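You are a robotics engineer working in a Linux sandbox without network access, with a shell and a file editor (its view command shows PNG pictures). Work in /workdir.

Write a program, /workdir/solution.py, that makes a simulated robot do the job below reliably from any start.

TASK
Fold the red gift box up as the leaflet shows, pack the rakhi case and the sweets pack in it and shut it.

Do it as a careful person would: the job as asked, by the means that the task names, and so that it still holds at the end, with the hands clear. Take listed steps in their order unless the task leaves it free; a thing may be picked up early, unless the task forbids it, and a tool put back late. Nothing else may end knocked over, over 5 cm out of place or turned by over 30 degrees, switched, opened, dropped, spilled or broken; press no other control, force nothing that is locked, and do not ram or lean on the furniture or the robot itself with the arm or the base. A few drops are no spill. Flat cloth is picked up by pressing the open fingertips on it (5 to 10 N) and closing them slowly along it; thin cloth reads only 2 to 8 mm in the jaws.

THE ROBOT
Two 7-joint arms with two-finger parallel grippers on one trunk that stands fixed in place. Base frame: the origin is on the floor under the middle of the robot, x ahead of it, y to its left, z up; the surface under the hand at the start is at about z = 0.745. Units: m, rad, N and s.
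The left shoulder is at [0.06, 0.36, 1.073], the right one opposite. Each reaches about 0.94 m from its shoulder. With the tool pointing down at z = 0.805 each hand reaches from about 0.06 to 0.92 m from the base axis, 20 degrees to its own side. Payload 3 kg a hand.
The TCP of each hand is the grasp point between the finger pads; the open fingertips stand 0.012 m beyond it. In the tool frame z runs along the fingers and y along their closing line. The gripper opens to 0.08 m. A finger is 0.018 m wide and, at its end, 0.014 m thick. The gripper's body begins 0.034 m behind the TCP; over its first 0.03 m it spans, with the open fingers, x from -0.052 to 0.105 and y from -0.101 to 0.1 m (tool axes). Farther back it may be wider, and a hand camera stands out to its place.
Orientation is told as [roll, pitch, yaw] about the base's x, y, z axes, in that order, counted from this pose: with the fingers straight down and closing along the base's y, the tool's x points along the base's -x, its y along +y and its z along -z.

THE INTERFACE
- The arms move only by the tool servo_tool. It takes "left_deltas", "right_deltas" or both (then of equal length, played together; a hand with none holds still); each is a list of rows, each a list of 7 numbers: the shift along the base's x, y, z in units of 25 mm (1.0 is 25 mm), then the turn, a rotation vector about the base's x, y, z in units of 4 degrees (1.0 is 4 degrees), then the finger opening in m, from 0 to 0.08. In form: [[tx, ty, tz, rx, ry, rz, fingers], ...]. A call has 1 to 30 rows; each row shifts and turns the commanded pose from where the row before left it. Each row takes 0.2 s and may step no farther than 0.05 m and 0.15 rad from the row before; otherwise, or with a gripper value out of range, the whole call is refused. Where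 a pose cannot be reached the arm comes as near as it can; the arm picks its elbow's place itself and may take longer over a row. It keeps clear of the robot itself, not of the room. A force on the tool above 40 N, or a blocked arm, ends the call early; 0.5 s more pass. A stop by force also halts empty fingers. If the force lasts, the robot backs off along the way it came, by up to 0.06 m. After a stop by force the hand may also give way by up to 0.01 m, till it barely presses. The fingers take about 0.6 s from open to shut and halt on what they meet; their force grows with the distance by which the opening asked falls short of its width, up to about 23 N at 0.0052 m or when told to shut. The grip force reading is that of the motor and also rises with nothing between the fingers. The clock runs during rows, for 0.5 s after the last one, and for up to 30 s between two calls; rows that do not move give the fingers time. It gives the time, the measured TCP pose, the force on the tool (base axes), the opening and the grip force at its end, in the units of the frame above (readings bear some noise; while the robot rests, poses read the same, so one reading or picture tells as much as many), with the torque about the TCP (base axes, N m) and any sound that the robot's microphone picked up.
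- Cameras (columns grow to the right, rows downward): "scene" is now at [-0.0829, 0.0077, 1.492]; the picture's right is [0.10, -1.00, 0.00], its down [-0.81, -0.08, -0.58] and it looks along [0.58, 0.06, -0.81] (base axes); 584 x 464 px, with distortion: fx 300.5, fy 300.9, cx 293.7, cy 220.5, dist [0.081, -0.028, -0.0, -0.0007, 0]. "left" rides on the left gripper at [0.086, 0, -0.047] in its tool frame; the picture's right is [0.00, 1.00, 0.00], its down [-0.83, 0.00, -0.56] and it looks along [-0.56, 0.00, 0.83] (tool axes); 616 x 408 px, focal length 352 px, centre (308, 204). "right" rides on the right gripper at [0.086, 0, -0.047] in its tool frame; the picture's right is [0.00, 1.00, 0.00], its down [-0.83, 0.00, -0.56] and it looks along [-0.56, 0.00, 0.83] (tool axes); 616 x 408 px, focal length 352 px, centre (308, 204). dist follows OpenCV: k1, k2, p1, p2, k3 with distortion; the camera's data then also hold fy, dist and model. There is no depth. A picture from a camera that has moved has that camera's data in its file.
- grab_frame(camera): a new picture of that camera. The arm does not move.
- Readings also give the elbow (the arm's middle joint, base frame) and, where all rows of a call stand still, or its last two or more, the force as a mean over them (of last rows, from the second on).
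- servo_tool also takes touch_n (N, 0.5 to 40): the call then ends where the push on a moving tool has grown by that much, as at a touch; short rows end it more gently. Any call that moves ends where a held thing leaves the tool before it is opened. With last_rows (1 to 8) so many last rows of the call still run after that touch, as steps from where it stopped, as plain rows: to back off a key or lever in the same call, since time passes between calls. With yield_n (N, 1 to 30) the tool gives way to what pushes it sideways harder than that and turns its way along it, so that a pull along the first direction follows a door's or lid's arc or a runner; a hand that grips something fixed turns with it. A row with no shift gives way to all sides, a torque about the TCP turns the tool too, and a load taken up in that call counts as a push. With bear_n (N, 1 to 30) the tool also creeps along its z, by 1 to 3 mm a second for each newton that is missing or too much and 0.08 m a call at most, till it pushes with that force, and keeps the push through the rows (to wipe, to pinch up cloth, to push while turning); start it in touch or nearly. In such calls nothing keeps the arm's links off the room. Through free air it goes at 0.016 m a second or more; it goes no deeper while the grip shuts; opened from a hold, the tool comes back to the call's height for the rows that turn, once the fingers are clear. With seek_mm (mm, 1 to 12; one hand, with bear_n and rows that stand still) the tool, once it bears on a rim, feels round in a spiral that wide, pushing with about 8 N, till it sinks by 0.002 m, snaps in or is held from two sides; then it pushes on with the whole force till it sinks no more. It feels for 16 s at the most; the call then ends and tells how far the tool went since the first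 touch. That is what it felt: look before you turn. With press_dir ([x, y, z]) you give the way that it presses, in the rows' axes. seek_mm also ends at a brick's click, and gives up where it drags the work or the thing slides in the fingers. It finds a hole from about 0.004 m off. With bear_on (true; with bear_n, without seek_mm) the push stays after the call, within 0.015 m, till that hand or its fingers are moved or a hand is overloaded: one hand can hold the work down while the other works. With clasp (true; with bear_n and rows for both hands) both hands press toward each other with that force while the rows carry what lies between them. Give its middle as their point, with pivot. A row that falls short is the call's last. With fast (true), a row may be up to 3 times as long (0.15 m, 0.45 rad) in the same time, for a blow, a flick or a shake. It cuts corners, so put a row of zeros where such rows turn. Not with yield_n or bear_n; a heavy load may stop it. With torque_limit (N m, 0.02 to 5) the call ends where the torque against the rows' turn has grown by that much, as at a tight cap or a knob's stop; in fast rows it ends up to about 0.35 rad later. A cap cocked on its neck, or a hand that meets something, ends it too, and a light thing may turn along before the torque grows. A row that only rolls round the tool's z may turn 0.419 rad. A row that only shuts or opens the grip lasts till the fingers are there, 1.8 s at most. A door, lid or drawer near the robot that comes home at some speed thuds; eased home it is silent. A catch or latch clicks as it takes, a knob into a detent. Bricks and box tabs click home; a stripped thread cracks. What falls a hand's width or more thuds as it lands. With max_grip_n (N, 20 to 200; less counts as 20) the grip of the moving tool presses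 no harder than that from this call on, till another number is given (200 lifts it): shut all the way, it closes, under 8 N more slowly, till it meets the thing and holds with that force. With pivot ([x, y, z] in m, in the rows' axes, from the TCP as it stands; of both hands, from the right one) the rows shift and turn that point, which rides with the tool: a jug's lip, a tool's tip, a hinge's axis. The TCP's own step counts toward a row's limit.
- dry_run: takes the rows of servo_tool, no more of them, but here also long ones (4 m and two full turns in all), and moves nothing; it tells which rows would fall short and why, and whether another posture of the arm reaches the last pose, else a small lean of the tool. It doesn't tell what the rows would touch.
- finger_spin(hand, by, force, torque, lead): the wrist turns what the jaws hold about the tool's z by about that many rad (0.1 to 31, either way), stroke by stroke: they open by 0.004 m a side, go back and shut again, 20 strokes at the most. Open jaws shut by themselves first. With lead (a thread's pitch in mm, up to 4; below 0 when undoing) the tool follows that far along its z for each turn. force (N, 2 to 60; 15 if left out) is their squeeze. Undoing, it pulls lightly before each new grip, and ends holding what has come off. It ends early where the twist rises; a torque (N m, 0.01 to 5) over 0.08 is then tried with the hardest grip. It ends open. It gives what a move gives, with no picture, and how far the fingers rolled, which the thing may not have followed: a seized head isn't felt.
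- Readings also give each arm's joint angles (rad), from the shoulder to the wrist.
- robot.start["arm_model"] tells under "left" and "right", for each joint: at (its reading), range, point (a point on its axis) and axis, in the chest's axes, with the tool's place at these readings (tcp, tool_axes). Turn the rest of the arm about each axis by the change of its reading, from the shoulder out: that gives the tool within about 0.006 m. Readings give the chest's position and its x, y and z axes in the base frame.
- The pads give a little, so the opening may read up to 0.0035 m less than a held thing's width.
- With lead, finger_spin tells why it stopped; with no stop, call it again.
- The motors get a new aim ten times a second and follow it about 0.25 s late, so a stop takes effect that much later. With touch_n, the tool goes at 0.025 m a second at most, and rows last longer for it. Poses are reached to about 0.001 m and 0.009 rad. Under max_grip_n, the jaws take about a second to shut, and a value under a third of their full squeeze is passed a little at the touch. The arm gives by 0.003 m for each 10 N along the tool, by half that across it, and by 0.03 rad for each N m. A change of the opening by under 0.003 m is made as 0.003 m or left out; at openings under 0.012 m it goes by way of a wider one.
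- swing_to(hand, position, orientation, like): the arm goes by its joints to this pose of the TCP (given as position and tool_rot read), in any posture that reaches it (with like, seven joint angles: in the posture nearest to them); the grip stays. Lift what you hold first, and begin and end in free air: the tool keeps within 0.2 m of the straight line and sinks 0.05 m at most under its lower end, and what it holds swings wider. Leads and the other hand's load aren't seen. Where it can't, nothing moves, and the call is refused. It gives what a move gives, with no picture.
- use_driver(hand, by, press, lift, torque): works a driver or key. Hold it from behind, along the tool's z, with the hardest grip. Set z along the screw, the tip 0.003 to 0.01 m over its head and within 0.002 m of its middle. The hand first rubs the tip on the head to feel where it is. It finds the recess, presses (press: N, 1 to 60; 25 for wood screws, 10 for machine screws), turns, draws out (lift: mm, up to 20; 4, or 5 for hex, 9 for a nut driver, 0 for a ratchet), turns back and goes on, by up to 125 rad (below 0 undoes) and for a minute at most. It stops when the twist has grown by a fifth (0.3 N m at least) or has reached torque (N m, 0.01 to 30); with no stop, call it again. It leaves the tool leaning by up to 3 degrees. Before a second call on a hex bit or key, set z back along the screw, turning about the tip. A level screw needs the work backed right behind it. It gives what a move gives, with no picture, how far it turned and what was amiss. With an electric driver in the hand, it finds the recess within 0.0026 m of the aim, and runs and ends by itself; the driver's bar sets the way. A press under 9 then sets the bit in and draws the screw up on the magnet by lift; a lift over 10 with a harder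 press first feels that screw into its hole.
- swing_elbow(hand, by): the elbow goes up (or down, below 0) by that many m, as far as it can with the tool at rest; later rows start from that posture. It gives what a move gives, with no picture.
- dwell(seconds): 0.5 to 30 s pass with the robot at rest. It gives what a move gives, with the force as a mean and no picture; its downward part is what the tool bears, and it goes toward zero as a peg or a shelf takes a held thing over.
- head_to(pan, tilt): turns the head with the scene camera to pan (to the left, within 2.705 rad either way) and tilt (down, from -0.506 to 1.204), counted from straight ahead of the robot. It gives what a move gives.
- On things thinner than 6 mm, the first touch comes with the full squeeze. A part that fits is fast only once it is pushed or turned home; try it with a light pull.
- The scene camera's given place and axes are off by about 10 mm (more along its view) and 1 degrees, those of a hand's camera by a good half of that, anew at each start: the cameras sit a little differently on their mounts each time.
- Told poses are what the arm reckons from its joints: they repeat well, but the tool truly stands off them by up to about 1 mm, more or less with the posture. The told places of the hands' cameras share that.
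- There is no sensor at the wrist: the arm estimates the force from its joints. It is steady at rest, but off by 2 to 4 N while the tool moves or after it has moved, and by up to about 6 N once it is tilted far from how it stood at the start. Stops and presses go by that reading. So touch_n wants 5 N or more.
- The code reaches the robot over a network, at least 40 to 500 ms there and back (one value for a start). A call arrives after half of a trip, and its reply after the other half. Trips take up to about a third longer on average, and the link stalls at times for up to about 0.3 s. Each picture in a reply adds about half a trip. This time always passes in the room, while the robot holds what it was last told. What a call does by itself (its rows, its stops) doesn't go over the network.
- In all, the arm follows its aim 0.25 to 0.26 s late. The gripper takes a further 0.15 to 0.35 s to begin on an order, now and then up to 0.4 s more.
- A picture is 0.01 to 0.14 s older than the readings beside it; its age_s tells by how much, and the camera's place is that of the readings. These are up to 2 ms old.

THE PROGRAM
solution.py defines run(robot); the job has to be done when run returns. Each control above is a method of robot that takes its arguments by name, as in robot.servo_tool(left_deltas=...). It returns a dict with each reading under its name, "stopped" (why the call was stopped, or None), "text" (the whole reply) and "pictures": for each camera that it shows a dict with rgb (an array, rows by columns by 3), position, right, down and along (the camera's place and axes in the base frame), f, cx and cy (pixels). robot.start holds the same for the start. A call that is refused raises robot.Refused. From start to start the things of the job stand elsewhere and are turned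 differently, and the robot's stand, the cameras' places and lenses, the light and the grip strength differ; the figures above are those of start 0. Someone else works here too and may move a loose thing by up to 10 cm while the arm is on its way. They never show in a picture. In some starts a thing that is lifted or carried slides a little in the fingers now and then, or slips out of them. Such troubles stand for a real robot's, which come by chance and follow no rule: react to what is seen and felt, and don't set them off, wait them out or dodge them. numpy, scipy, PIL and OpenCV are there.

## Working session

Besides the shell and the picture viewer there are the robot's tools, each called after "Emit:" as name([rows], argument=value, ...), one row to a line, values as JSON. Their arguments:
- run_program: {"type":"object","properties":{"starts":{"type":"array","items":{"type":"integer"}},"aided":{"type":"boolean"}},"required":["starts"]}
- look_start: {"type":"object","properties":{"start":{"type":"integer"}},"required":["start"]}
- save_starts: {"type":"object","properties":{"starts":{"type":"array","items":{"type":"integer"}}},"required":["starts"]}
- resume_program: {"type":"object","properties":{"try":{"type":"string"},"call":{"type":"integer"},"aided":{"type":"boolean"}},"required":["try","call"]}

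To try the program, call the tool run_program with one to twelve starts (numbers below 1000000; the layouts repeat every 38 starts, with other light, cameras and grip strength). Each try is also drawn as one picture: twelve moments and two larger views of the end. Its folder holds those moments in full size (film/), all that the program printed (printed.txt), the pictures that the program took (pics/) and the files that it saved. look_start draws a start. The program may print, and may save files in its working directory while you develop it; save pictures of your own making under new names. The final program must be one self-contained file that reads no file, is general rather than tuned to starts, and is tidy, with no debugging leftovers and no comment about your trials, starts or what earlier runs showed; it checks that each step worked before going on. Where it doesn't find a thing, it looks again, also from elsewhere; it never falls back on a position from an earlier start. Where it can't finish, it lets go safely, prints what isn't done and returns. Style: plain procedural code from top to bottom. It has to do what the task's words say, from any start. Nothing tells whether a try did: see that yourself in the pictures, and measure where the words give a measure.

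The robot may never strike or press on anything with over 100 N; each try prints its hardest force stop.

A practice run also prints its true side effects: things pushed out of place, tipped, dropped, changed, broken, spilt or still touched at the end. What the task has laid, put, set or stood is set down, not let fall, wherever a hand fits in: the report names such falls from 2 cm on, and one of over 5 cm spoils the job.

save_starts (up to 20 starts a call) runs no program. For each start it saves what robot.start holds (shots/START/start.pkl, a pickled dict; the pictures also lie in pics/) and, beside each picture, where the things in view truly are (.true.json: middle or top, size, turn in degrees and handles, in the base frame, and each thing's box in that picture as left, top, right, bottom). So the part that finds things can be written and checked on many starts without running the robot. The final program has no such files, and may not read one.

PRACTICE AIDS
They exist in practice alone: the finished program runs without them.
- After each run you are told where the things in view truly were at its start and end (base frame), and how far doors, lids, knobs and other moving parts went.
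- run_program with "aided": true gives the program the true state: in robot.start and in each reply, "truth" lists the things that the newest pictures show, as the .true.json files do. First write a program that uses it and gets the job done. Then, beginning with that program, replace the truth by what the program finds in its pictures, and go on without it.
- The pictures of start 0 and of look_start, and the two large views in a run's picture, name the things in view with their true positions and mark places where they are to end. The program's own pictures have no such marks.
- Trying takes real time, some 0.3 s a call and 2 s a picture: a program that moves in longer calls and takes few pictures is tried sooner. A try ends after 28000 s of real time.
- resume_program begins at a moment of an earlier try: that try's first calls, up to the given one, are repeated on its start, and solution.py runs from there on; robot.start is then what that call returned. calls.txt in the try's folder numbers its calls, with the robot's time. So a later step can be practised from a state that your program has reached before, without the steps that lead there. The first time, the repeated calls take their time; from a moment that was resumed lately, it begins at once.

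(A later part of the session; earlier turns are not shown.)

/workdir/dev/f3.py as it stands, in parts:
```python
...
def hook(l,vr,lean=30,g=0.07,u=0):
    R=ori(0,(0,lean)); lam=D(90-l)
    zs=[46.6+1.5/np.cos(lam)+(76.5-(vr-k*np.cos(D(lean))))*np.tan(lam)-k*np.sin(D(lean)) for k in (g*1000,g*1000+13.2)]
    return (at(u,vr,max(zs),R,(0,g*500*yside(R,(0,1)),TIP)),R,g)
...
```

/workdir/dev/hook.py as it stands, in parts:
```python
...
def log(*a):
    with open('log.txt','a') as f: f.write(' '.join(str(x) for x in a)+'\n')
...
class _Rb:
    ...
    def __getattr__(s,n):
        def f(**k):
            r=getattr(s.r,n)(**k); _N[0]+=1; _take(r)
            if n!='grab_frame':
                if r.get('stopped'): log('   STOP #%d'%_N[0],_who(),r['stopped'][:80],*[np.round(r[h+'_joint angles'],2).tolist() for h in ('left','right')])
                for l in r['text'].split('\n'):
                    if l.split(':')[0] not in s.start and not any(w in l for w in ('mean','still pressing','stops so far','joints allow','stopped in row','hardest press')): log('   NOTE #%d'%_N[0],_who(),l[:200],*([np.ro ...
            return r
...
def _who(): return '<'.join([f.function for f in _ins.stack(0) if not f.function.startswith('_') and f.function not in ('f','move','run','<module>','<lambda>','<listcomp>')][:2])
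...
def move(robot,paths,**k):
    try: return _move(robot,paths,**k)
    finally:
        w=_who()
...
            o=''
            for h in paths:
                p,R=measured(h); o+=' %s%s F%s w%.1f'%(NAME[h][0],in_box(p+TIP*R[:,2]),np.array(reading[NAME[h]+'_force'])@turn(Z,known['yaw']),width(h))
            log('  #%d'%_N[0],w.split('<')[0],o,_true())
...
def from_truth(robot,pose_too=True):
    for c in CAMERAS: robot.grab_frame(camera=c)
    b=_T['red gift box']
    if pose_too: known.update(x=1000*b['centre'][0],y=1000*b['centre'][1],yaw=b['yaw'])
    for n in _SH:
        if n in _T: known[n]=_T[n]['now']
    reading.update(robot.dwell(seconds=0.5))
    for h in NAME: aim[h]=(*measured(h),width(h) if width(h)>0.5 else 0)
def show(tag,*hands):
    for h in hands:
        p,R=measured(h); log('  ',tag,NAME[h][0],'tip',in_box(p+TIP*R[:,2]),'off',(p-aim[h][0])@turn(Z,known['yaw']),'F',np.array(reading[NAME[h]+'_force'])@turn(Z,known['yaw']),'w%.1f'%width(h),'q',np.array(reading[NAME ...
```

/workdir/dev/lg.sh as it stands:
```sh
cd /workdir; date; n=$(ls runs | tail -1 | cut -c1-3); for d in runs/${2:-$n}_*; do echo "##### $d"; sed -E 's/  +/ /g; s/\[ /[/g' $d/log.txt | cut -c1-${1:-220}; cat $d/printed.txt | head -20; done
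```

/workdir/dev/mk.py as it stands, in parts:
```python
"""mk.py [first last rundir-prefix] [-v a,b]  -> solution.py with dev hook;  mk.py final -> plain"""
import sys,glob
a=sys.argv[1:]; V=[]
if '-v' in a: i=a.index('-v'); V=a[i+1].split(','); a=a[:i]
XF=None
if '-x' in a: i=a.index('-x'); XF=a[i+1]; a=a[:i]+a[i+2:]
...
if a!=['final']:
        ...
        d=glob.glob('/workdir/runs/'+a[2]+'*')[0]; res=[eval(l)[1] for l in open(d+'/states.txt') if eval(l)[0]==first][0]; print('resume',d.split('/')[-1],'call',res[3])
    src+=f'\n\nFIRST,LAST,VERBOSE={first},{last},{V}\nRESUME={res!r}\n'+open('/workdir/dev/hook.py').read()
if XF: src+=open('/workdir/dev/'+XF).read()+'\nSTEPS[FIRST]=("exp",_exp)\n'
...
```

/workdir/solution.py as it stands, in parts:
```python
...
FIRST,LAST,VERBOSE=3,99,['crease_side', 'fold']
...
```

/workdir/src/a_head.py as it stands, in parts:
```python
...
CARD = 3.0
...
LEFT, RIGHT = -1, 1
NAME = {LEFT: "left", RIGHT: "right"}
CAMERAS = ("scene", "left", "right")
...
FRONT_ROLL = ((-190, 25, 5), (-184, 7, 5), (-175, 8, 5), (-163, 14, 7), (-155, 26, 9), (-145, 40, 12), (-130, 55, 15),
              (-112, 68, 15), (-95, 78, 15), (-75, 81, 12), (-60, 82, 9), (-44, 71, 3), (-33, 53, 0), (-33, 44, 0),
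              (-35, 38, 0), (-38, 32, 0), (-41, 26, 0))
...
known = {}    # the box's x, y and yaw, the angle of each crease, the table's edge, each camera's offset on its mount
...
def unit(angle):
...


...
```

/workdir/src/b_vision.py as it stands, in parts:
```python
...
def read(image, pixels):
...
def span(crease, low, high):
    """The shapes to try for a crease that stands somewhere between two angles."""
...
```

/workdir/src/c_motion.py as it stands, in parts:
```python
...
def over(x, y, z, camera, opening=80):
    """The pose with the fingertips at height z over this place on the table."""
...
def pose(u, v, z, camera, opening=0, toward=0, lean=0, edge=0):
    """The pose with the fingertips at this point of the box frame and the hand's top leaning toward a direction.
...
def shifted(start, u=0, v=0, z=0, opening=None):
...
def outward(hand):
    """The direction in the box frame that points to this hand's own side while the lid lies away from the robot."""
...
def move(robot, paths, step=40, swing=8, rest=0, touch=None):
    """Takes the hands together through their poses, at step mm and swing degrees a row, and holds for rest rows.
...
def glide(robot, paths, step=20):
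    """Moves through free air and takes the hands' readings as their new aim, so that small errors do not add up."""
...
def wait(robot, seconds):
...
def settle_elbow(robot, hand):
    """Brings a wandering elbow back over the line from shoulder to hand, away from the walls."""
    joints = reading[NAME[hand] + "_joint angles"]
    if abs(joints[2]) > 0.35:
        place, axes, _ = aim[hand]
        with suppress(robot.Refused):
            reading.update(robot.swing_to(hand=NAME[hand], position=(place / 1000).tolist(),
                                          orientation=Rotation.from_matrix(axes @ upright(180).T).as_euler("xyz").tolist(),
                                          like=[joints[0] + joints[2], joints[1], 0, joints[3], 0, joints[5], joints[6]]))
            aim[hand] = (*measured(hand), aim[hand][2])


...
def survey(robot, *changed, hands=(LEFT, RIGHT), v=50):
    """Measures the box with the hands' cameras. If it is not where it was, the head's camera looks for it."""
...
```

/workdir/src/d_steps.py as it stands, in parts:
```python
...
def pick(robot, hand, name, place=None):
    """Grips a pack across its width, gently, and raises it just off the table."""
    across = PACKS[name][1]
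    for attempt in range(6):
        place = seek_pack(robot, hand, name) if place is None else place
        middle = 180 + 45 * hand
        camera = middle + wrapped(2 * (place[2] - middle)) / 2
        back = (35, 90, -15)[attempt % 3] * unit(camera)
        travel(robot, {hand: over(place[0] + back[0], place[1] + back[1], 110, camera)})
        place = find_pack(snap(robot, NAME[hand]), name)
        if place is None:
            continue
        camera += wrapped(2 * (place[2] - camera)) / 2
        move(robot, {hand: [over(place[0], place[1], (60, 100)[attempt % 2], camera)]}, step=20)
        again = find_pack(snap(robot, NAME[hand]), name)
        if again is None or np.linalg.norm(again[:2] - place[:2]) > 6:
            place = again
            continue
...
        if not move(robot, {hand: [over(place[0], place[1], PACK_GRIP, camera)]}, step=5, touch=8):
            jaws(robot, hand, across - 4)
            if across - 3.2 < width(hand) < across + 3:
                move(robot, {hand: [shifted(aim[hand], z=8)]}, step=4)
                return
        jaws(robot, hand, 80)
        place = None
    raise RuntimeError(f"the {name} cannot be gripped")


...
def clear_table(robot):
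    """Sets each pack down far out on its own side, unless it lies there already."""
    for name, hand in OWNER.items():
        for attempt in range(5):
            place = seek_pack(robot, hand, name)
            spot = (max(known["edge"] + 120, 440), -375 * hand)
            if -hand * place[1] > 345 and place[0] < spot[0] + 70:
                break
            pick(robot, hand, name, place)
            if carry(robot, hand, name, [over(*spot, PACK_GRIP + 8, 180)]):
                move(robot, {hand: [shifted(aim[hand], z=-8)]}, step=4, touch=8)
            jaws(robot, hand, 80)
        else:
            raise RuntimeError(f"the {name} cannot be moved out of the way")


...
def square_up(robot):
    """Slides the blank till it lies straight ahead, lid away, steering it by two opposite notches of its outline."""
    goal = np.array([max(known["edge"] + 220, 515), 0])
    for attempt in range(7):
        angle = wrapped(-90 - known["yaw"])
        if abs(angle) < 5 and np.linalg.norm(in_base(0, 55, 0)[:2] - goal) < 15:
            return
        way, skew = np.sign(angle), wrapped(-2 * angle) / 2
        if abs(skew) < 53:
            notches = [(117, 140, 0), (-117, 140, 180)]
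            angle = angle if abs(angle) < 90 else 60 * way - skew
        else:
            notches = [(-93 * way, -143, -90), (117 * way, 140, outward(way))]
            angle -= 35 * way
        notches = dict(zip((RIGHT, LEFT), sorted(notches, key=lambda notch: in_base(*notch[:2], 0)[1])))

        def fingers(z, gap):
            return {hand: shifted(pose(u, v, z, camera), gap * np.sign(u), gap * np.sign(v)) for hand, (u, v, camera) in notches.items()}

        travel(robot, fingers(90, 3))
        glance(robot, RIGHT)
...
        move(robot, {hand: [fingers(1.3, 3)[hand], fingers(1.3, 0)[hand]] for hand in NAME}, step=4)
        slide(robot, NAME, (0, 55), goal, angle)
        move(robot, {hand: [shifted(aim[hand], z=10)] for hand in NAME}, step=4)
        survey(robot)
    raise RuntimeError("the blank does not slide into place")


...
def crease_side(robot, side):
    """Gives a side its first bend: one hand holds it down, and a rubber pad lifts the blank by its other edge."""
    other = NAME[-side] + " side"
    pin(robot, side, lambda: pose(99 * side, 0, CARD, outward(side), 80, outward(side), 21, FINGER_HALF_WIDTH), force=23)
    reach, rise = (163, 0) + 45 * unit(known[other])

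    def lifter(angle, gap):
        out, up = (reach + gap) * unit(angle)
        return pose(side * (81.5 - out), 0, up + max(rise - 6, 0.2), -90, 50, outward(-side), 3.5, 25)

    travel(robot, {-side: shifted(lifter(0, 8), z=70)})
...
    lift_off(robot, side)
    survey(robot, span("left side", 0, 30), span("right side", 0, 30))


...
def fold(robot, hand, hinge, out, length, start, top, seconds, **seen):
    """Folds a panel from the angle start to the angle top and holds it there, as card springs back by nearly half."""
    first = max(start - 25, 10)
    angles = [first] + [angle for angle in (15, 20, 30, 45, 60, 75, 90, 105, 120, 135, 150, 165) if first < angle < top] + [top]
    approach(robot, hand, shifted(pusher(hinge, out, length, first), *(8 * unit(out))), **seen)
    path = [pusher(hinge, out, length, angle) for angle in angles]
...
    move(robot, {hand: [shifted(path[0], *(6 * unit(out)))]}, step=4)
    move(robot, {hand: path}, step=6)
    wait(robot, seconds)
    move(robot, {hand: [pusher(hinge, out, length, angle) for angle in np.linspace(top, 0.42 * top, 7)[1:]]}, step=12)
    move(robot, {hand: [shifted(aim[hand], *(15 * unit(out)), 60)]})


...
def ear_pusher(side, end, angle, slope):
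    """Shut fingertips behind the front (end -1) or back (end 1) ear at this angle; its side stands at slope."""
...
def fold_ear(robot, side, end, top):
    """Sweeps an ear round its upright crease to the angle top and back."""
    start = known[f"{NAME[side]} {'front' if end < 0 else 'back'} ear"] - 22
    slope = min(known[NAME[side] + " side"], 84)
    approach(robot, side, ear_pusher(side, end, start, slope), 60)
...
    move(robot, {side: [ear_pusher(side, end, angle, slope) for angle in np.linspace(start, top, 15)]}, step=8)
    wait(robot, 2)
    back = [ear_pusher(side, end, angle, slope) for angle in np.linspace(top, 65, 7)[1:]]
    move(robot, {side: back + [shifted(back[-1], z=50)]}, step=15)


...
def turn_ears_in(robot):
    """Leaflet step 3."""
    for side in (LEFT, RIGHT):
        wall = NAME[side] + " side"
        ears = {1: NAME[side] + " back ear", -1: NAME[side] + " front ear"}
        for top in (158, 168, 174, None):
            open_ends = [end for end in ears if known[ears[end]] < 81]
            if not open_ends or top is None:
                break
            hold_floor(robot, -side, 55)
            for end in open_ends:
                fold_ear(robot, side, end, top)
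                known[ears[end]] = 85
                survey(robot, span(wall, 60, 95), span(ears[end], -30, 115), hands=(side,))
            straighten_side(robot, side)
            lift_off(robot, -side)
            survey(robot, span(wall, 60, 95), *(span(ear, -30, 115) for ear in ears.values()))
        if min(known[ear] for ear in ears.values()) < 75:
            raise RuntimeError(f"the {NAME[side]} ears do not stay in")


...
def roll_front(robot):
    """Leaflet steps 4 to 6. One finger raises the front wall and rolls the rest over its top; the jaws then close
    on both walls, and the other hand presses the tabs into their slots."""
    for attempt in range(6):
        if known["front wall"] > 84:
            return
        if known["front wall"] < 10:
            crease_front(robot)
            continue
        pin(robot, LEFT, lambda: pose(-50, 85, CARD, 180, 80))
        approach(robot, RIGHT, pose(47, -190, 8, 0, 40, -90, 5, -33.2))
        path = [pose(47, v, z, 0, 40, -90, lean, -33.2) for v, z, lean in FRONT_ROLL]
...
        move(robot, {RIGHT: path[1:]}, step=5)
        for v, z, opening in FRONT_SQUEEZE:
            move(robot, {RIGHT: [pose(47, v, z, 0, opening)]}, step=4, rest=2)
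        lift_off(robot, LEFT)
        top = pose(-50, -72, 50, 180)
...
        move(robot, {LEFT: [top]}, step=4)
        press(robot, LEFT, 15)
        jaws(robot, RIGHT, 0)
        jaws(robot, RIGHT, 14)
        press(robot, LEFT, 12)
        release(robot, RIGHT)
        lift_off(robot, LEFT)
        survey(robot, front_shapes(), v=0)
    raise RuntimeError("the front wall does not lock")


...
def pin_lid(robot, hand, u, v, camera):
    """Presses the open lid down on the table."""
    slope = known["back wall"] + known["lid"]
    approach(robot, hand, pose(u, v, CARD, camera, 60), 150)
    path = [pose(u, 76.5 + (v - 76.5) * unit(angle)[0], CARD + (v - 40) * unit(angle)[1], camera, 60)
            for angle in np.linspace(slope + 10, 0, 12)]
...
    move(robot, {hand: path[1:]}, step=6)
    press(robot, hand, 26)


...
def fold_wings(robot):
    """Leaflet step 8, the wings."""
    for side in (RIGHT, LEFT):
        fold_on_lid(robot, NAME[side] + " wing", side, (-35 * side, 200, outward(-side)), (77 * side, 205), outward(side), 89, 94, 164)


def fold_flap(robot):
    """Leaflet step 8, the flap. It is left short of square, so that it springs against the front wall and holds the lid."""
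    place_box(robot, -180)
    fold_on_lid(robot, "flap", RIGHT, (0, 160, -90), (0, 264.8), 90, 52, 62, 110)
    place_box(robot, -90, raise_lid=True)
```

```bash
cd /workdir && bash dev/lg.sh 170 | sed -E 's/ q \[[^]]*\]//'
```

```text
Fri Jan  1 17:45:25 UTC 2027
##### runs/060_start28
== step 3 _exp t=134 call=69
 pin r tip [90.5 0.2 5.5] off [-0.2 2.8 8.1] F [2. 5.6 21.9] w79.7 
 sq (0.2, 3.5) l tip [-100.6 0.4 2.2] off [-2.5 0.4 0.5] F [-8. -1.4 3.9] w50.7 
 8 l tip [-98.8 0.2 29.9] off [-2.7 0.2 -0.3] F [-6. 1. 0.2] w50.7 LS=2 RS=7 BW=2
 RS 7.3 7
 14 l tip [-94.5 0.1 50.9] off [-2.5 0.1 -0.3] F [-6.3 0.3 0.4] w50.7 LS=4 RS=13 FW=2
 RS 12.8 13
 18 l tip [-90.6 -0.2 64.6] off [-2.5 -0.2 -0.3] F [-7.7 -2.7 0.5] w50.7 RS=16 BW=5
 RS 16.4 16
 20 l tip [-85.9 0.3 71.7] off [-0.2 0.3 0.1] F [0.1 0.2 0.2] w49.5 LS=1 RS=0 FW=0 BW=0
 RS 0.1 0
 22 l tip [-83.1 0.2 78.7] off [0. 0.1 0.4] F [-0.3 0.2 0.6] w49.5 
 RS 0.1 0
 22 l tip [-83.2 0.2 78.5] off [-0.1 0.1 0.2] F [-0.3 0.2 0.7] w49.5 
 RS 0.1 0
 22 l tip [-83.2 0.2 78.5] off [-0.1 0.1 0.2] F [-0.3 0.2 0.7] w49.5 
 RS 0.1 0
 22 l tip [-83.2 0.2 78.5] off [-0.1 0.1 0.2] F [-0.4 0.2 0.7] w49.5 
 RS 0.1 0
 22 l tip [-83.2 0.2 78.5] off [-0.1 0.1 0.2] F [-0.3 0.3 0.7] w49.5 
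 RS 0.1 0
 11 l tip [-94.7 -0.1 40.7] off [-0.4 -0.1 -0. ] F [0.3 -1. 0.5] w49.5 
 off l tip [-105.7 0.1 43. ] off [-0.2 0.1 0.1] F [-0.3 -0.7 0.5] w49.5 
 sq (0.2, 6) l tip [-99.9 0.6 1.8] off [-4.2 0.6 0.1] F [-11. 0.3 1.6] w51.3 
 8 l tip [-97.8 0.2 29.1] off [-4.1 0.2 -0.7] F [-9.7 -0.4 -0.1] w51.2 RS=8 BW=2
 RS 7.5 8
 14 l tip [-93.7 -0.2 50. ] off [-4.1 -0.2 -0.6] F [-10.4 -0. 1. ] w51.2 LS=3 RS=13 FW=2 BW=4
 RS 12.9 13
 18 l tip [-90. 0.2 64. ] off [-4.2 0.2 -0.1] F [-11.5 0.1 2. ] w51.3 LS=5 RS=16
 RS 16.5 16
 20 l tip [-87.7 0.1 70.4] off [-4.2 0.1 -0.4] F [-10.7 0.2 0.8] w51.3 RS=18
 RS 18.3 18
 22 l tip [-85. -0.1 77.6] off [-4. -0.1 0.2] F [-11.4 -0.4 2.8] w51.3 RS=20 BW=6 RW=2
 RS 20.4 20
 22 l tip [-84.9 -0.1 77.9] off [-3.9 -0.1 0.5] F [-10.9 -0.3 2.8] w51.3 
 RS 20.4 20
 22 l tip [-84.9 -0.1 77.9] off [-3.9 -0.1 0.5] F [-10.8 -0.3 2.7] w51.3 
 RS 20.4 20
 22 l tip [-84.8 -0.1 77.9] off [-3.8 -0.1 0.5] F [-10.8 -0.2 2.8] w51.3 
 RS 20.4 20
 22 l tip [-84.8 -0.1 77.9] off [-3.8 -0.1 0.5] F [-10.8 -0.2 2.7] w51.3 
 RS 20.4 20
 11 l tip [-95.8 -0.1 40.9] off [-3.8 -0.1 0.7] F [-9.6 0.2 2.3] w51.2 RS=10 BW=2
 off l tip [-105.8 -0. 43.7] off [-0.2 -0. 0.8] F [-0.4 -0.1 -0.2] w49.5 LS=1 RS=3 BW=0
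END box(458,3,-91) err(0.2,0.9,-0.2) TILT3 LS=1 RS=3 LFE=0 RFE=0 LBE=0 RBE=0 FW=1 WT=-0 IW=-0 BW=0 LID=0 LW=-0 RW=2 edge 241.0
```

```bash
cd /workdir && python3 - <<'E'
p='src/d_steps.py'; s=open(p).read()
s=s.replace('''    move(robot, {-side: [shifted(lifter(0, 8), z=12)]}, step=20)
    move(robot, {-side: [lifter(0, 5), lifter(0, -3.5), lifter(0, -3.5)]}, step=3)
    move(robot, {-side: [lifter(angle, -3.5) for angle in (0.4, 1, 2, 3, 4, 6, 8, 10, 12, 14, 16, 18, 20, 22)]}, step=8, rest=16)
    move(robot, {-side: [lifter(angle, -3.5) for angle in (19, 16, 13, 11)]}, step=6)
''','''    glide(robot, {-side: [shifted(lifter(0, 8), z=12)]})
    move(robot, {-side: [lifter(0, 5), lifter(0, -6), lifter(0, -6)]}, step=3)
    move(robot, {-side: [lifter(angle, -6) for angle in (0.4, 1, 2, 3, 4, 6, 8, 10, 12, 14, 16, 18, 20, 22)]}, step=8)
    wait(robot, 6)
    move(robot, {-side: [lifter(angle, -6) for angle in (20, 18, 16, 14)] + [lifter(13, -2.5)]}, step=6)
''')
s=s.replace("move(robot, {hand: [fingers(12, 3)[hand]] for hand in NAME}, step=20)","glide(robot, {hand: [fingers(12, 3)[hand]] for hand in NAME})")
s=s.replace("move(robot, {hand: [shifted(path[0], *(8 * unit(out)), 12)]}, step=20)","glide(robot, {hand: [shifted(path[0], *(8 * unit(out)), 12)]})")
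s=s.replace("move(robot, {side: [shifted(ear_pusher(side, end, start, slope), z=22)]}, step=20)","glide(robot, {side: [shifted(ear_pusher(side, end, start, slope), z=22)]})")
s=s.replace("move(robot, {RIGHT: path[:1]}, step=20)","glide(robot, {RIGHT: path[:1]})")
s=s.replace("move(robot, {LEFT: [shifted(top, z=80), shifted(top, z=12)]}, step=20)","glide(robot, {LEFT: [shifted(top, z=80), shifted(top, z=12)]})")
s=s.replace("move(robot, {hand: path[:1]}, step=20)","glide(robot, {hand: path[:1]})")
s=s.replace("move(robot, {hand: [over(place[0], place[1], 30, camera)]}, step=10)","glide(robot, {hand: [over(place[0], place[1], 30, camera)]}, step=10)")
open(p,'w').write(s)
p='src/c_motion.py'; s=open(p).read()
s=s.replace("abs(joints[2]) > 0.5","abs(joints[2]) > 0.35")
open(p,'w').write(s)
p='dev/hook.py'; s=open(p).read()
s=s.replace("log('   NOTE',_who(),l[:200])","log('   NOTE #%d'%_N[0],_who(),l[:200],*([np.round(r[h+'_joint angles'],2).tolist() for h in ('left','right')] if 'leant' in l else []))")
s=s.replace("if any(x in w for x in VERBOSE) and not w.startswith('travel'):","w=w.replace('glide<','')\n        if w.split('<')[0] in VERBOSE and not w.startswith('travel'):")
open(p,'w').write(s)
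E
python3 dev/mk.py 3 99 058 -v crease_side,fold
```

```text
resume 058_start28 call 69
```

Emit:
resume_program(try="058_start28", call=69, aided=true)

```text
start 28: the program ran to its end; ended at 634 s after 211 calls; force stops 0; side effects: none; picture: runs/061_start28/film.png
truly, at the start (base frame, m): red gift box middle [0.448, -0.031, 0.746], turned -123.0 degrees; rakhi case middle [0.478, 0.246, 0.754], turned 172.0 degrees; red gift box inside top [0.45, -0.032, 0.748], turned -123.0 degrees; sweets pack middle [0.444, -0.319, 0.754], turned -96.0 degrees; red gift box right lid wing middle [0.563, -0.216, 0.746], turned to 0.0 degrees (shut 90.0, open 0.0); red gift box left side middle [0.504, 0.056, 0.746], turned to 0.0 degrees (shut 90.0, open 0.0); red gift box left back ear middle [0.587, 0.003, 0.746], turned to 0.0 degrees (shut 90.0, open 0.0); red gift box left front ear middle [0.419, 0.111, 0.746], turned to -0.0 degrees (shut 90.0, open 0.0); red gift box right back ear middle [0.476, -0.172, 0.746], turned to 0.0 degrees (shut 90.0, open 0.0); red gift box lid flap middle [0.687, -0.183, 0.746], turned to 0.0 degrees (shut 90.0, open 0.0); red gift box lid middle [0.611, -0.135, 0.746], turned to 0.0 degrees (shut 90.0, open 0.0); red gift box left lid wing middle [0.664, -0.058, 0.746], turned to 0.0 degrees (shut 90.0, open 0.0); red gift box back wall middle [0.532, -0.085, 0.746], turned to -0.0 degrees (shut 90.0, open 0.0); orange t-shirt middle [0.671, 0.405, 0.777], its own corners (two of the hem, then the upper outer ends) [[0.592, 0.4, 0.746], [0.664, 0.408, 0.746], [0.72, 0.306, 0.746], [0.616, 0.482, 0.746]], the middle of its top edge [0.755, 0.382, 0.75], 20% lying open; red gift box front wall middle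 [0.365, 0.022, 0.746], turned to -0.0 degrees (shut 90.0, open 0.0); red gift box right side middle [0.392, -0.119, 0.746], turned to 0.0 degrees (shut 90.0, open 0.0)
truly, at the end (base frame, m): red gift box middle [0.51, 0.021, 0.747], turned -86.0 degrees; rakhi case middle [0.44, 0.375, 0.754], turned 180.0 degrees; red gift box inside top [0.512, 0.021, 0.748], turned -86.0 degrees; sweets pack middle [0.441, -0.375, 0.754], turned 180.0 degrees; orange t-shirt middle [0.671, 0.405, 0.777], its own corners (two of the hem, then the upper outer ends) [[0.592, 0.4, 0.746], [0.664, 0.408, 0.746], [0.72, 0.306, 0.746], [0.616, 0.482, 0.746]], the middle of its top edge [0.755, 0.382, 0.75], 20% lying open; red gift box left side middle [0.504, 0.107, 0.769], turned to 79.2 degrees (shut 90.0, open 0.0); red gift box left back ear middle [0.58, 0.088, 0.773], turned to 86.3 degrees (shut 90.0, open 0.0); red gift box left front ear middle [0.433, 0.073, 0.774], turned to 89.3 degrees (shut 90.0, open 0.0); red gift box right side middle [0.517, -0.063, 0.769], turned to 82.3 degrees (shut 90.0, open 0.0); red gift box inner wall middle [0.392, 0.012, 0.807], turned to 1.3 degrees (shut 90.0, open 0.0); red gift box right front ear middle [0.441, -0.04, 0.773], turned to 88.9 degrees (shut 90.0, open 0.0); red gift box left lid wing middle [0.699, 0.13, 0.747], turned to 1.3 degrees (shut 90.0, open 0.0); red gift box wall top middle [0.403, 0.013, 0.784], turned to 11.1 degrees (shut 90.0, open 0.0); red gift box right back ear middle [0.59, -0.032, 0.772], turned to 86.6 degrees (shut 90.0, open 0.0); red gift box front wall middle [0.42, 0.014, 0.764], turned to 50.0 degrees (shut 90.0, open 0.0); red gift box back wall middle [0.609, 0.029, 0.747], turned to 0.2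 degrees (shut 90.0, open 0.0)
truly, parts that move: red gift box right lid wing turns from 90 (shut) to 0 (open) degrees: 0 at the start, 0 to 1.6 on the way, 1.1 at the end; red gift box left side turns from 90 (shut) to 0 (open) degrees: 0 at the start, 0 to 140 on the way, 79.2 at the end; red gift box left back ear turns from 90 (shut) to 0 (open) degrees: 0 at the start, -11.5 to 152.1 on the way, 86.3 at the end; red gift box left front ear turns from 90 (shut) to 0 (open) degrees: -0 at the start, -11.6 to 157.7 on the way, 89.3 at the end; red gift box right back ear turns from 90 (shut) to 0 (open) degrees: 0 at the start, -11.7 to 153.6 on the way, 86.6 at the end; red gift box lid flap turns from 90 (shut) to 0 (open) degrees: 0 at the start, 0 to 0.2 on the way, 0.2 at the end; red gift box lid turns from 90 (shut) to 0 (open) degrees: 0 at the start, -0.3 to 1.3 on the way, 1.3 at the end; red gift box left lid wing turns from 90 (shut) to 0 (open) degrees: 0 at the start, 0 to 1.7 on the way, 1.3 at the end
Stopped while rolling the front wall: a hand could not reach its place. Not done: rolling the front wall, creasing the lid, raising the back wall, folding the wings, folding the flap, end.
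```

```bash
cd /workdir && bash dev/lg.sh 200
```

```text
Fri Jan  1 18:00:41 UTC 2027
##### runs/061_start28
== step 3 raise_sides t=134 call=69
 #76 crease_side l[-109.5 -0. 14. ] F[-0.9 -0.3 1.2] w49.5 
 #77 crease_side l[-99.7 0.2 2. ] F[-11.1 -0.4 3.1] w51.3 
 #78 crease_side l[-84.8 -0.2 77.4] F[-10.5 0.3 2. ] w51.2 LS=7 RS=20 FW=3 BW=6 RW=2
 #80 crease_side l[-94.7 0. 47.8] F[-3.5 1.1 0.8] w50.2 LS=3 RS=12 BW=3
#85 t=173 survey ok=0.90 box(458,1,-91) err(-0.5,-0.0,-0.3) LS=1/1 RS=5/6 0.3s
 #92 crease_side r[109.2 0.1 14. ] F[0.2 1.1 1.7] w50.0 LS=-0 RS=6 FW=1 BW=0
 #93 crease_side r[99.2 0.8 2. ] F[12.2 2.1 3.2] w51.9 RS=8
 #94 crease_side r[82.9 -0. 76.4] F[8.6 0.6 2. ] w51.2 LS=20 RS=15 FW=3 BW=6 LW=2
 #96 crease_side r[93.9 -0. 47.6] F[1.5 3.8 1. ] w50.2 LS=12 RS=10 BW=3
#101 t=214 survey ok=0.91 box(457,4,-92) err(-0.1,-0.1,0.4) LS=5/5 RS=8/8 0.2s
 #108 crease_side r[109.8 0.5 12.9] F[0.6 1.6 1.2] w50.0 LS=3 RS=8 FW=0 BW=1
 #109 crease_side r[99.1 -0.2 2.1] F[9.7 1.2 1.1] w51.7 LS=0
 #110 crease_side r[82.2 -0.5 76.6] F[5.6 -0.1 -0.1] w50.8 LS=21 RS=13 FW=3 BW=6
 #112 crease_side r[93.6 -0.4 48.2] F[3.3 1. 0.3] w50.3 LS=12 RS=10 BW=3
#117 t=255 survey ok=0.91 box(456,8,-91) err(-0.7,-0.4,-0.4) LS=6/7 RS=8/8 0.3s
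 #124 crease_side r[109.3 -0.2 12.3] F[-0.4 2.8 0.8] w50.0 LS=4 RS=8 FW=1 BW=1
 #125 crease_side r[99.1 0.4 2.3] F[10.1 0.1 -0.3] w51.5 LS=0
 #126 crease_side r[82.1 0.1 77.7] F[5.3 2.6 -0.3] w50.7 LS=21 RS=12 FW=3 BW=6
 #128 crease_side r[93.5 0.6 48.7] F[0.3 0.8 0.7] w50.2 LS=12 RS=10 BW=3
#133 t=295 survey ok=0.91 box(457,12,-91) err(-0.5,-0.3,-0.4) LS=7/7 RS=8/8 0.2s
 #140 crease_side r[109.2 0.7 13.3] F[2.7 0.4 -0.2] w50.0 LS=4 RS=8 FW=1 BW=1
 #141 crease_side r[99.4 0.3 2. ] F[12.4 3. 2.1] w51.7 LS=0
 #142 crease_side r[82.1 -0.1 77.6] F[4.1 0.9 0.2] w50.7 LS=21 RS=13 FW=3 BW=6
 #144 crease_side r[93.5 -0.2 48.6] F[0.6 3.2 -0.2] w50.2 LS=13 RS=10 BW=3
#150 t=338 survey ok=0.91 box(456,17,-91) err(-0.7,-0.4,-0.1) LS=6/6 RS=7/8 0.3s
 #158 fold r[139.9 0.2 13.8] F[3.7 4.1 1.2] w0.0 LS=6 RS=8 FW=0 BW=0
 #159 fold r[138.4 -0.6 1.9] F[-0.9 3.4 2.7] w0.0 
 #160 fold r[63.7 0.4 23.2] F[8.6 0.3 9.7] w0.0 RS=138 RFE=-7 RBE=-7
 #162 fold r[110.9 -0.8 30. ] F[1.5 3. 0.5] w0.0 RS=83 RFE=-0 RBE=-1
 #163 fold r[125.9 -0.2 89.4] F[1.9 1.1 0.2] w0.0 
#169 t=381 survey ok=0.93 box(456,17,-91) err(-0.4,0.7,-0.0) RS=82/83 RFE=-0/-0 RBE=-1/-1 0.4s
 #177 fold l[-139.6 0.5 14.5] F[0.3 -0.3 2. ] w0.0 
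 #178 fold l[-138.5 -0.6 2. ] F[-0.3 -0. 0.6] w0.0 
 #179 fold l[-64.3 -0.2 23. ] F[-5. -3.3 8.4] w0.0 LS=138 LFE=-6 LBE=-6
 #181 fold l[-110.7 -0.5 29.6] F[-0.7 -1.2 2. ] w0.0 LS=82 LFE=-0 LBE=-0
 #182 fold l[-126.1 -0.3 89. ] F[0.1 -0.3 0.1] w0.0 
#189 t=426 survey ok=0.92 box(455,17,-91) err(0.3,-0.2,-0.0) LS=83/82 LFE=-0/-0 LBE=-0/-0 0.5s
== step 4 turn_ears_in t=426 call=189
#202 t=455 survey ok=0.76 box(455,17,-91) err(-0.0,-0.7,0.1) LS=77/77 LBE=2/86 0.2s
#210 t=475 survey ok=0.76 box(455,18,-91) err(-0.3,-0.3,0.1) LS=76/76 LFE=88/89 LBE=2/86 0.2s
#217 t=490 survey ok=0.90 box(454,18,-91) err(0.2,-0.0,0.0) LS=83/83 LFE=89/89 LBE=86/86 0.6s
#230 t=520 survey ok=0.77 box(454,18,-91) err(0.3,0.9,-0.1) RS=77/77 RBE=2/87 0.3s
#238 t=539 survey ok=0.76 box(454,17,-91) err(0.3,-0.2,-0.0) RS=76/75 RFE=88/89 RBE=2/87 0.3s
#245 t=554 survey ok=0.89 box(453,17,-91) err(-0.5,-0.2,-0.0) RS=83/83 RFE=88/89 RBE=86/87 0.6s
== step 5 roll_front t=554 call=245
#267 t=599 survey ok=0.89 box(455,17,-91) err(-0.3,-0.4,-0.2) FW=14/15 WT=1/1 IW=1/0 0.7s
 NOTE #277 roll_front right hand out of reach, approached as far as the arm can: row 11 (row 11: the arm would meet the other arm; short by 0.005 m and 0.035 rad)
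FAIL RuntimeError('a hand could not reach its place')
END box(455,16,-91) err(-55.0,-4.8,-5.1) LS=79 RS=82 LFE=89 RFE=89 LBE=86 RBE=87 FW=50 WT=11 IW=1 BW=0 LID=1 LW=1 RW=1 FL=0 edge 241.0
Stopped while rolling the front wall: a hand could not reach its place. Not done: rolling the front wall, creasing the lid, raising the back wall, folding the wings, folding the flap, end.
```

```bash
cd /workdir && python3 - <<'E'
p='src/d_steps.py'; s=open(p).read()
s=s.replace("pose(-50, 85, CARD, 180, 80)","pose(-60, 85, CARD, 180, 80)").replace("pose(47, ","pose(54, ").replace("pose(-50, -72, 50, 180)","pose(-58, -72, 50, 180)")
s=s.replace('''    for attempt in range(5):
        side = RIGHT if known["right side"] <= known["left side"] else LEFT
        if known[NAME[side] + " side"] > 7:''','''    for attempt in range(5):
        side = RIGHT if known["right side"] <= known["left side"] else LEFT
        if known[NAME[side] + " side"] > 5.5 or known[NAME[-side] + " side"] > 30:''')
s=s.replace("survey(robot, span(wall, 60, 95), span(ears[end], -30, 115), hands=(side,))","survey(robot, span(wall, 60, 95), hands=(side,))")
s=s.replace("(-35 * side, 200, outward(-side))","(-50 * side, 200, outward(-side))").replace("(0, 160, -90)","(0, 150, -90)")
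open(p,'w').write(s)
E
cat dev/f3.py | head -120; python3 dev/mk.py 5 99 061 -v roll_front,tip_box,slide,pin_lid,fold
```

```text
def carry(h,c,yaw,v=0.015):
    """hand h holds the front wall: slide the box to centre c, yaw (deg)"""
    p,R,_=S.cmd[h]; c0=S.c.copy(); y0=np.arctan2(S.B[1,0],S.B[0,0]); dy=(D(yaw)-y0+np.pi)%(2*np.pi)-np.pi; c=np.array([c[0],c[1],c0[2]])
    assert play({h:[(c0+(c-c0)*t+rv([0,0,dy*t])@(p-c0),rv([0,0,dy*t])@R,None) for t in np.linspace(0,1,9)[1:]]},v=v,w=0.06,hold=2)
    S.c=c; S.B=rv([0,0,D(yaw)])
def hook(l,vr,lean=30,g=0.07,u=0):
    R=ori(0,(0,lean)); lam=D(90-l)
    zs=[46.6+1.5/np.cos(lam)+(76.5-(vr-k*np.cos(D(lean))))*np.tan(lam)-k*np.sin(D(lean)) for k in (g*1000,g*1000+13.2)]
    return (at(u,vr,max(zs),R,(0,g*500*yside(R,(0,1)),TIP)),R,g)
def tuck(l,f,r,gap=0,u=0,lean=30):
    R=ori(-90,(0,-lean)); q=np.array([76.5,46.6])+143.2*e2(90+l)+r*e2(90+l+f)+(1.5+gap)*e2(l+f)
    return (at(u,q[0],q[1],R,(-9,0,TIP)),R,0.05)
def shut3():
    h='right'; L='left'; g=0.07
    def A(tag): pr(tag,h); pr('',L); angles('',(h,L))
    p,R,_=lid2(30,0,130,30,u=0,g=g); p=p+S.B@[0,0.03,0]
    RB=ori(-90,(0,-30)); P=lambda v,z:(at(0,v,z,RB,(-9,0,TIP)),RB,0.05)
    assert play({h:[(W(0,300,220),ori(0),g),(p+[0,0,0.09],R,g),(p,R,g)],L:[(W(0,-150,170),ori(-90),0.05),P(-95,60),P(-90,32)]})
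    assert go(L,*P(-78.5,32),v=0.005)
    for xs in (((30,0,130,30),(40,0,130,30),(52,1,130,30),(64,3,128,30)),((76,5,126,32),(88,8,122,36)),((90,18,108,40),(90,28,90,40)),((90,36,80,40),(90,46,78,36))):
        assert play({h:[lid2(*x,u=0,g=g) for x in xs]},v=0.008,hold=1); angles(str(xs[-1]),(h,L))
    assert play({L:[P(-120,35),P(-125,65)]},v=0.015)
    assert play({h:[hook(56,83,32),hook(64,81),hook(70,80),hook(71,77)]},v=0.005,hold=1); A('hook')
    assert play({L:[tuck(71,55,28,4)]},v=0.01)
    for f in (65,80,95,104):
        assert go(L,*tuck(71,f,28),v=0.004,hold=1); A('f%d'%f)
    for l,r in ((75,23),(78,17)):
        assert play({h:[hook(l,77)],L:[tuck(l,104,r)]},v=0.003,hold=1); A('l%d'%l)
    go(L,S.cmd[L][0]+S.B@[0,-0.04,0.01],v=0.006); A('off')
    for l in (84,90,94):
        assert go(h,*hook(l,78),v=0.003,hold=2); A('home%d'%l); snd()
    S.robot.dwell(seconds=8)
    go(h,S.cmd[h][0]+S.B@[0,0.006,0.012],v=0.003); angles('rel',(h,L)); go(h,S.cmd[h][0]+S.B@[0,0.04,0.03],v=0.01); go(h,W(0,200,200)); angles('rel',(h,L))
    for i in range(3): S.rep=S.robot.dwell(seconds=20); angles('wait',(h,L))
resume 061_start28 call 245
```

Emit:
resume_program(try="061_start28", call=245, aided=true)

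```text
start 28: the program ran to its end; ended at 635 s after 35 calls; force stops 1, the hardest at 44 N; side effects: none; picture: runs/062_start28/film.png
truly, at the start (base frame, m): red gift box middle [0.448, -0.031, 0.746], turned -123.0 degrees; rakhi case middle [0.478, 0.246, 0.754], turned 172.0 degrees; red gift box inside top [0.45, -0.032, 0.748], turned -123.0 degrees; sweets pack middle [0.444, -0.319, 0.754], turned -96.0 degrees; red gift box right lid wing middle [0.563, -0.216, 0.746], turned to 0.0 degrees (shut 90.0, open 0.0); red gift box left side middle [0.504, 0.056, 0.746], turned to 0.0 degrees (shut 90.0, open 0.0); red gift box left back ear middle [0.587, 0.003, 0.746], turned to 0.0 degrees (shut 90.0, open 0.0); red gift box left front ear middle [0.419, 0.111, 0.746], turned to -0.0 degrees (shut 90.0, open 0.0); red gift box right back ear middle [0.476, -0.172, 0.746], turned to 0.0 degrees (shut 90.0, open 0.0); red gift box lid flap middle [0.687, -0.183, 0.746], turned to 0.0 degrees (shut 90.0, open 0.0); red gift box lid middle [0.611, -0.135, 0.746], turned to 0.0 degrees (shut 90.0, open 0.0); red gift box left lid wing middle [0.664, -0.058, 0.746], turned to 0.0 degrees (shut 90.0, open 0.0); red gift box back wall middle [0.532, -0.085, 0.746], turned to -0.0 degrees (shut 90.0, open 0.0); orange t-shirt middle [0.671, 0.405, 0.777], its own corners (two of the hem, then the upper outer ends) [[0.592, 0.4, 0.746], [0.664, 0.408, 0.746], [0.72, 0.306, 0.746], [0.616, 0.482, 0.746]], the middle of its top edge [0.755, 0.382, 0.75], 20% lying open; red gift box front wall middle [0.365, 0.022, 0.746], turned to -0.0 degrees (shut 90.0, open 0.0); red gift box right side middle [0.392, -0.119, 0.746], turned to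 0.0 degrees (shut 90.0, open 0.0)
truly, at the end (base frame, m): red gift box middle [0.512, 0.017, 0.747], turned -87.0 degrees; rakhi case middle [0.44, 0.375, 0.754], turned 180.0 degrees; red gift box inside top [0.513, 0.017, 0.748], turned -87.0 degrees; sweets pack middle [0.441, -0.375, 0.754], turned 180.0 degrees; orange t-shirt middle [0.671, 0.405, 0.777], its own corners (two of the hem, then the upper outer ends) [[0.592, 0.4, 0.746], [0.664, 0.408, 0.746], [0.72, 0.306, 0.746], [0.616, 0.482, 0.746]], the middle of its top edge [0.755, 0.382, 0.75], 20% lying open; red gift box left side middle [0.507, 0.102, 0.769], turned to 81.9 degrees (shut 90.0, open 0.0); red gift box left back ear middle [0.583, 0.081, 0.772], turned to 86.3 degrees (shut 90.0, open 0.0); red gift box right side middle [0.516, -0.067, 0.769], turned to 82.9 degrees (shut 90.0, open 0.0); red gift box left front ear middle [0.435, 0.069, 0.773], turned to 89.3 degrees (shut 90.0, open 0.0); red gift box right front ear middle [0.441, -0.043, 0.772], turned to 88.8 degrees (shut 90.0, open 0.0); red gift box inner wall middle [0.408, 0.011, 0.81], turned to 15.0 degrees (shut 90.0, open 0.0); red gift box right back ear middle [0.589, -0.037, 0.772], turned to 86.8 degrees (shut 90.0, open 0.0); red gift box wall top middle [0.406, 0.011, 0.785], turned to 29.7 degrees (shut 90.0, open 0.0); red gift box left lid wing middle [0.702, 0.122, 0.747], turned to 1.3 degrees (shut 90.0, open 0.0); red gift box front wall middle [0.421, 0.012, 0.764], turned to 50.9 degrees (shut 90.0, open 0.0); red gift box back wall middle [0.611, 0.023, 0.747], turned to -0.0 degrees (shut 90.0, open 0.0)
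truly, parts that move: red gift box right lid wing turns from 90 (shut) to 0 (open) degrees: 0 at the start, 0 to 1.6 on the way, 1.1 at the end; red gift box left side turns from 90 (shut) to 0 (open) degrees: 0 at the start, 0 to 140 on the way, 81.9 at the end; red gift box left back ear turns from 90 (shut) to 0 (open) degrees: 0 at the start, -11.5 to 152.1 on the way, 86.3 at the end; red gift box left front ear turns from 90 (shut) to 0 (open) degrees: -0 at the start, -11.6 to 157.7 on the way, 89.3 at the end; red gift box right back ear turns from 90 (shut) to 0 (open) degrees: 0 at the start, -11.7 to 153.6 on the way, 86.8 at the end; red gift box lid flap turns from 90 (shut) to 0 (open) degrees: 0 at the start, 0 to 0.2 on the way, 0.2 at the end; red gift box lid turns from 90 (shut) to 0 (open) degrees: 0 at the start, -0.3 to 0.4 on the way, -0 at the end; red gift box left lid wing turns from 90 (shut) to 0 (open) degrees: 0 at the start, 0 to 1.7 on the way, 1.3 at the end
Stopped while rolling the front wall: stopped in row 23 (right hand): the force on the tool passed its limit at 44 N (the readings are from after the stop); the commanded pose is now the measured one. Not done: rolling the front wall, creasing the lid, raising the back wall, folding the wings, folding the flap, end.
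```

```bash
cd /workdir && bash dev/lg.sh 200
```

```text
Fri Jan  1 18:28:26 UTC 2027
##### runs/062_start28
== step 5 roll_front t=556 call=245
 #258 tip_box r[55.5 34.9 105. ] F[1.7 1.2 4.5] w2.9 LS=83 RS=83 LFE=100 RFE=88 LBE=86 RBE=90 FW=32 WT=2
 #259 tip_box r[55. 56.1 74.7] F[0.1 0. 1.3] w2.7 LFE=89 FW=20
 #262 tip_box r[55. 74.3 22.6] F[0.6 2.4 4.2] w2.9 FW=14
#267 t=598 survey ok=0.88 box(455,16,-91) err(-0.3,-0.6,-0.2) FW=14/14 WT=1/1 IW=1/0 0.7s
 #275 roll_front r[52.9 -222.8 21.5] F[1.1 0.8 0.5] w39.9 RBE=87
 STOP #277 roll_front stopped in row 23 (right hand): the force on the tool passed its limit at 44 N ( [0.38, 0.6, 0.13, 2.14, -0.18, 0.4, -0.92] [0.26, 0.33, 0.44, 2.52, -0.52, 0.33, -0.38]
 #277 roll_front r[54.6 -65.8 51. ] F[1.6 0.3 3.4] w40.1 LFE=98 RFE=98 FW=91 WT=58 IW=29
FAIL RuntimeError('stopped in row 23 (right hand): the force on the tool passed its limit at 44 N (the readings are from after the stop); the commanded pose is now the measured one')
END box(455,16,-91) err(-56.5,-0.8,-4.2) LS=82 RS=83 LFE=89 RFE=89 LBE=86 RBE=87 FW=51 WT=30 IW=15 BW=-0 LID=-0 LW=1 RW=1 FL=0 edge 241.0
Stopped while rolling the front wall: stopped in row 23 (right hand): the force on the tool passed its limit at 44 N (the readings are from after the stop); the commanded pose is now the measured one. Not done: rolling the front wall, creasing the lid, raising the back wall, folding the wings, folding the flap, end.
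```

```bash
cd /workdir && grep -n -A28 "def front" dev/f1.py | head -60; cat > dev/x1.py <<'E'

def _exp(robot):
    from_truth(robot); known.update(x=455.0,y=16.3,yaw=known['yaw']-0.2)
    for v,z,lean in FRONT_ROLL[1:]:
        try: move(robot,{RIGHT:[pose(54, v, z, 0, 40, -90, lean, -33.2)]},step=5)
        except RuntimeError: break
        if v>-135: show(str((v,z,lean)),RIGHT)
    for c in CAMERAS: robot.grab_frame(camera=c)
    raise SystemExit
E
python3 dev/mk.py 5 99 061 -x x1.py; sed -n 273,278p runs/062_start28/calls.txt | cut -c1-80
```

```text
61:def front_pose(v,z,lean,g,u=45):
62-    """leading edge of the rear finger at (v,z)"""
63-    R=ori(0,(0,-lean)); return (at(u,v,z,R,(0,(g*500+13.2)*yside(R,(0,1)),TIP)),R,g)
64-def chain_pose(a,lean,d,sq,g):
65-    c,n=np.cos(D(a)),np.sin(D(a))
66-    if a<90-lean: q=(97-sq)*np.array([c,n])+1.5*np.array([n,-c])-d*np.array([np.sin(D(lean)),np.cos(D(lean))])
67-    else: q=(97-d)*np.array([c,n])+(1.5-sq)*np.array([n,-c])
68-    return front_pose(-76.5-q[0],1.5+q[1],lean,g)
69-def over_pose(psi,rho,lean,g):
70-    a=D(psi); v=-76.5+6.7*np.sin(a/2)+rho*np.sin(a)-1.5*np.cos(a); z=46.6+6.7*np.cos(a/2)+rho*np.cos(a)+1.5*np.sin(a)
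71-    return front_pose(v,z,lean,g)
72:def front_second(u=45):
73-    h='right'; g=0.05; R=ori(0,(0,-4)); tp=(0,g*500*yside(R,(0,-1)),TIP)
74-    def P(phi,r): return (at(u,-76.5-r*np.cos(D(phi)),0.6+r*np.sin(D(phi)),R,tp),R,g)
75-    assert go(h,P(0,106)[0]+[0,0,0.012],R,g); assert go(h,*P(0,104),v=0.004)
76-    pts=[(0,94.5),(8,93.5),(16,92),(24,90),(32,88),(42,85.5),(52,83),(62,81),(72,80)]
77-    for x in pts:
78-        assert go(h,*P(*x),v=0.004); angles('phi%d w=%.4f'%(x[0],S.rep[h+'_gripper_width']),(h,))
79-    play({h:[P(a,r+3) for a,r in pts[::-1] if a>20]+[P(20,110)]},v=0.008); angles('rel',(h,))
resume 061_start28 call 245
273 612.5 s servo_tool
274 612.9 s grab_frame
275 615.0 s servo_tool
276 621.9 s servo_tool
277 627.3 s servo_tool
278 629.2 s servo_tool
```

Emit:
resume_program(try="062_start28", call=275, aided=true)

```text
start 28: the program ran to its end; ended at 645 s after 22 calls; force stops 1, the hardest at 41 N; side effects: post box is still touched; post box inner is still touched; post box lid is still touched; picture: runs/063_start28/film.png
truly, at the start (base frame, m): red gift box middle [0.448, -0.031, 0.746], turned -123.0 degrees; rakhi case middle [0.478, 0.246, 0.754], turned 172.0 degrees; red gift box inside top [0.45, -0.032, 0.748], turned -123.0 degrees; sweets pack middle [0.444, -0.319, 0.754], turned -96.0 degrees; red gift box right lid wing middle [0.563, -0.216, 0.746], turned to 0.0 degrees (shut 90.0, open 0.0); red gift box left side middle [0.504, 0.056, 0.746], turned to 0.0 degrees (shut 90.0, open 0.0); red gift box left back ear middle [0.587, 0.003, 0.746], turned to 0.0 degrees (shut 90.0, open 0.0); red gift box left front ear middle [0.419, 0.111, 0.746], turned to -0.0 degrees (shut 90.0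, open 0.0); red gift box right back ear middle [0.476, -0.172, 0.746], turned to 0.0 degrees (shut 90.0, open 0.0); red gift box lid flap middle [0.687, -0.183, 0.746], turned to 0.0 degrees (shut 90.0, open 0.0); red gift box lid middle [0.611, -0.135, 0.746], turned to 0.0 degrees (shut 90.0, open 0.0); red gift box left lid wing middle [0.664, -0.058, 0.746], turned to 0.0 degrees (shut 90.0, open 0.0); red gift box back wall middle [0.532, -0.085, 0.746], turned to -0.0 degrees (shut 90.0, open 0.0); orange t-shirt middle [0.671, 0.405, 0.777], its own corners (two of the hem, then the upper outer ends) [[0.592, 0.4, 0.746], [0.664, 0.408, 0.746], [0.72, 0.306, 0.746], [0.616, 0.482, 0.746]], the middle of its top edge [0.755, 0.382, 0.75], 20% lying open; red gift box front wall middle [0.365, 0.022, 0.746], turned to -0.0 degrees (shut 90.0, open 0.0); red gift box right side middle [0.392, -0.119, 0.746], turned to 0.0 degrees (shut 90.0, open 0.0)
truly, at the end (base frame, m): red gift box middle [0.459, 0.016, 0.746], turned -91.0 degrees; rakhi case middle [0.44, 0.375, 0.754], turned 180.0 degrees; sweets pack middle [0.441, -0.375, 0.754], turned 180.0 degrees; red gift box left back ear middle [0.535, 0.074, 0.771], turned to 86.1 degrees (shut 90.0, open 0.0); red gift box right front ear middle [0.39, -0.039, 0.772], turned to 97.8 degrees (shut 90.0, open 0.0); red gift box wall top middle [0.387, 0.017, 0.793], turned to 60.7 degrees (shut 90.0, open 0.0); red gift box inner wall middle [0.412, 0.017, 0.795], turned to 27.7 degrees (shut 90.0, open 0.0); red gift box back wall middle [0.559, 0.015, 0.746], turned to -0.0 degrees (shut 90.0, open 0.0); red gift box front wall middle [0.383, 0.017, 0.769], turned to 91.1 degrees (shut 90.0, open 0.0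); red gift box left side middle [0.46, 0.1, 0.769], turned to 84.1 degrees (shut 90.0, open 0.0); red gift box right side middle [0.459, -0.068, 0.769], turned to 84.1 degrees (shut 90.0, open 0.0); red gift box left lid wing middle [0.656, 0.108, 0.747], turned to 1.3 degrees (shut 90.0, open 0.0); red gift box lid middle [0.653, 0.014, 0.746], turned to 0.0 degrees (shut 90.0, open 0.0); red gift box lid flap middle [0.742, 0.014, 0.747], turned to 0.2 degrees (shut 90.0, open 0.0); orange t-shirt middle [0.671, 0.405, 0.777], its own corners (two of the hem, then the upper outer ends) [[0.592, 0.4, 0.746], [0.664, 0.408, 0.746], [0.72, 0.306, 0.746], [0.616, 0.482, 0.746]], the middle of its top edge [0.755, 0.382, 0.75], 20% lying open; gift box leaflet middle [0.907, -0.122, 0.878], turned -92.0 degrees
truly, parts that move: red gift box right lid wing turns from 90 (shut) to 0 (open) degrees: 0 at the start, 0 to 1.1 on the way, 1.1 at the end; red gift box left side turns from 90 (shut) to 0 (open) degrees: 0 at the start, 0 to 84.1 on the way, 84.1 at the end; red gift box left back ear turns from 90 (shut) to 0 (open) degrees: 0 at the start, 0 to 86.1 on the way, 86.1 at the end; red gift box left front ear turns from 90 (shut) to 0 (open) degrees: -0 at the start, -0 to 107.9 on the way, 97.7 at the end; red gift box right back ear turns from 90 (shut) to 0 (open) degrees: 0 at the start, 0 to 90.2 on the way, 87 at the end; red gift box lid flap turns from 90 (shut) to 0 (open) degrees: 0 at the start, 0 to 0.2 on the way, 0.2 at the end; red gift box lid turns from 90 (shut) to 0 (open) degrees: 0 at the start, -0.3 to 0 on the way, 0 at the end; red gift box left lid wing turns from 90 (shut) to 0 (open) degrees: 0 at the start, 0 to 1.3 on the way, 1.3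 at the end
```

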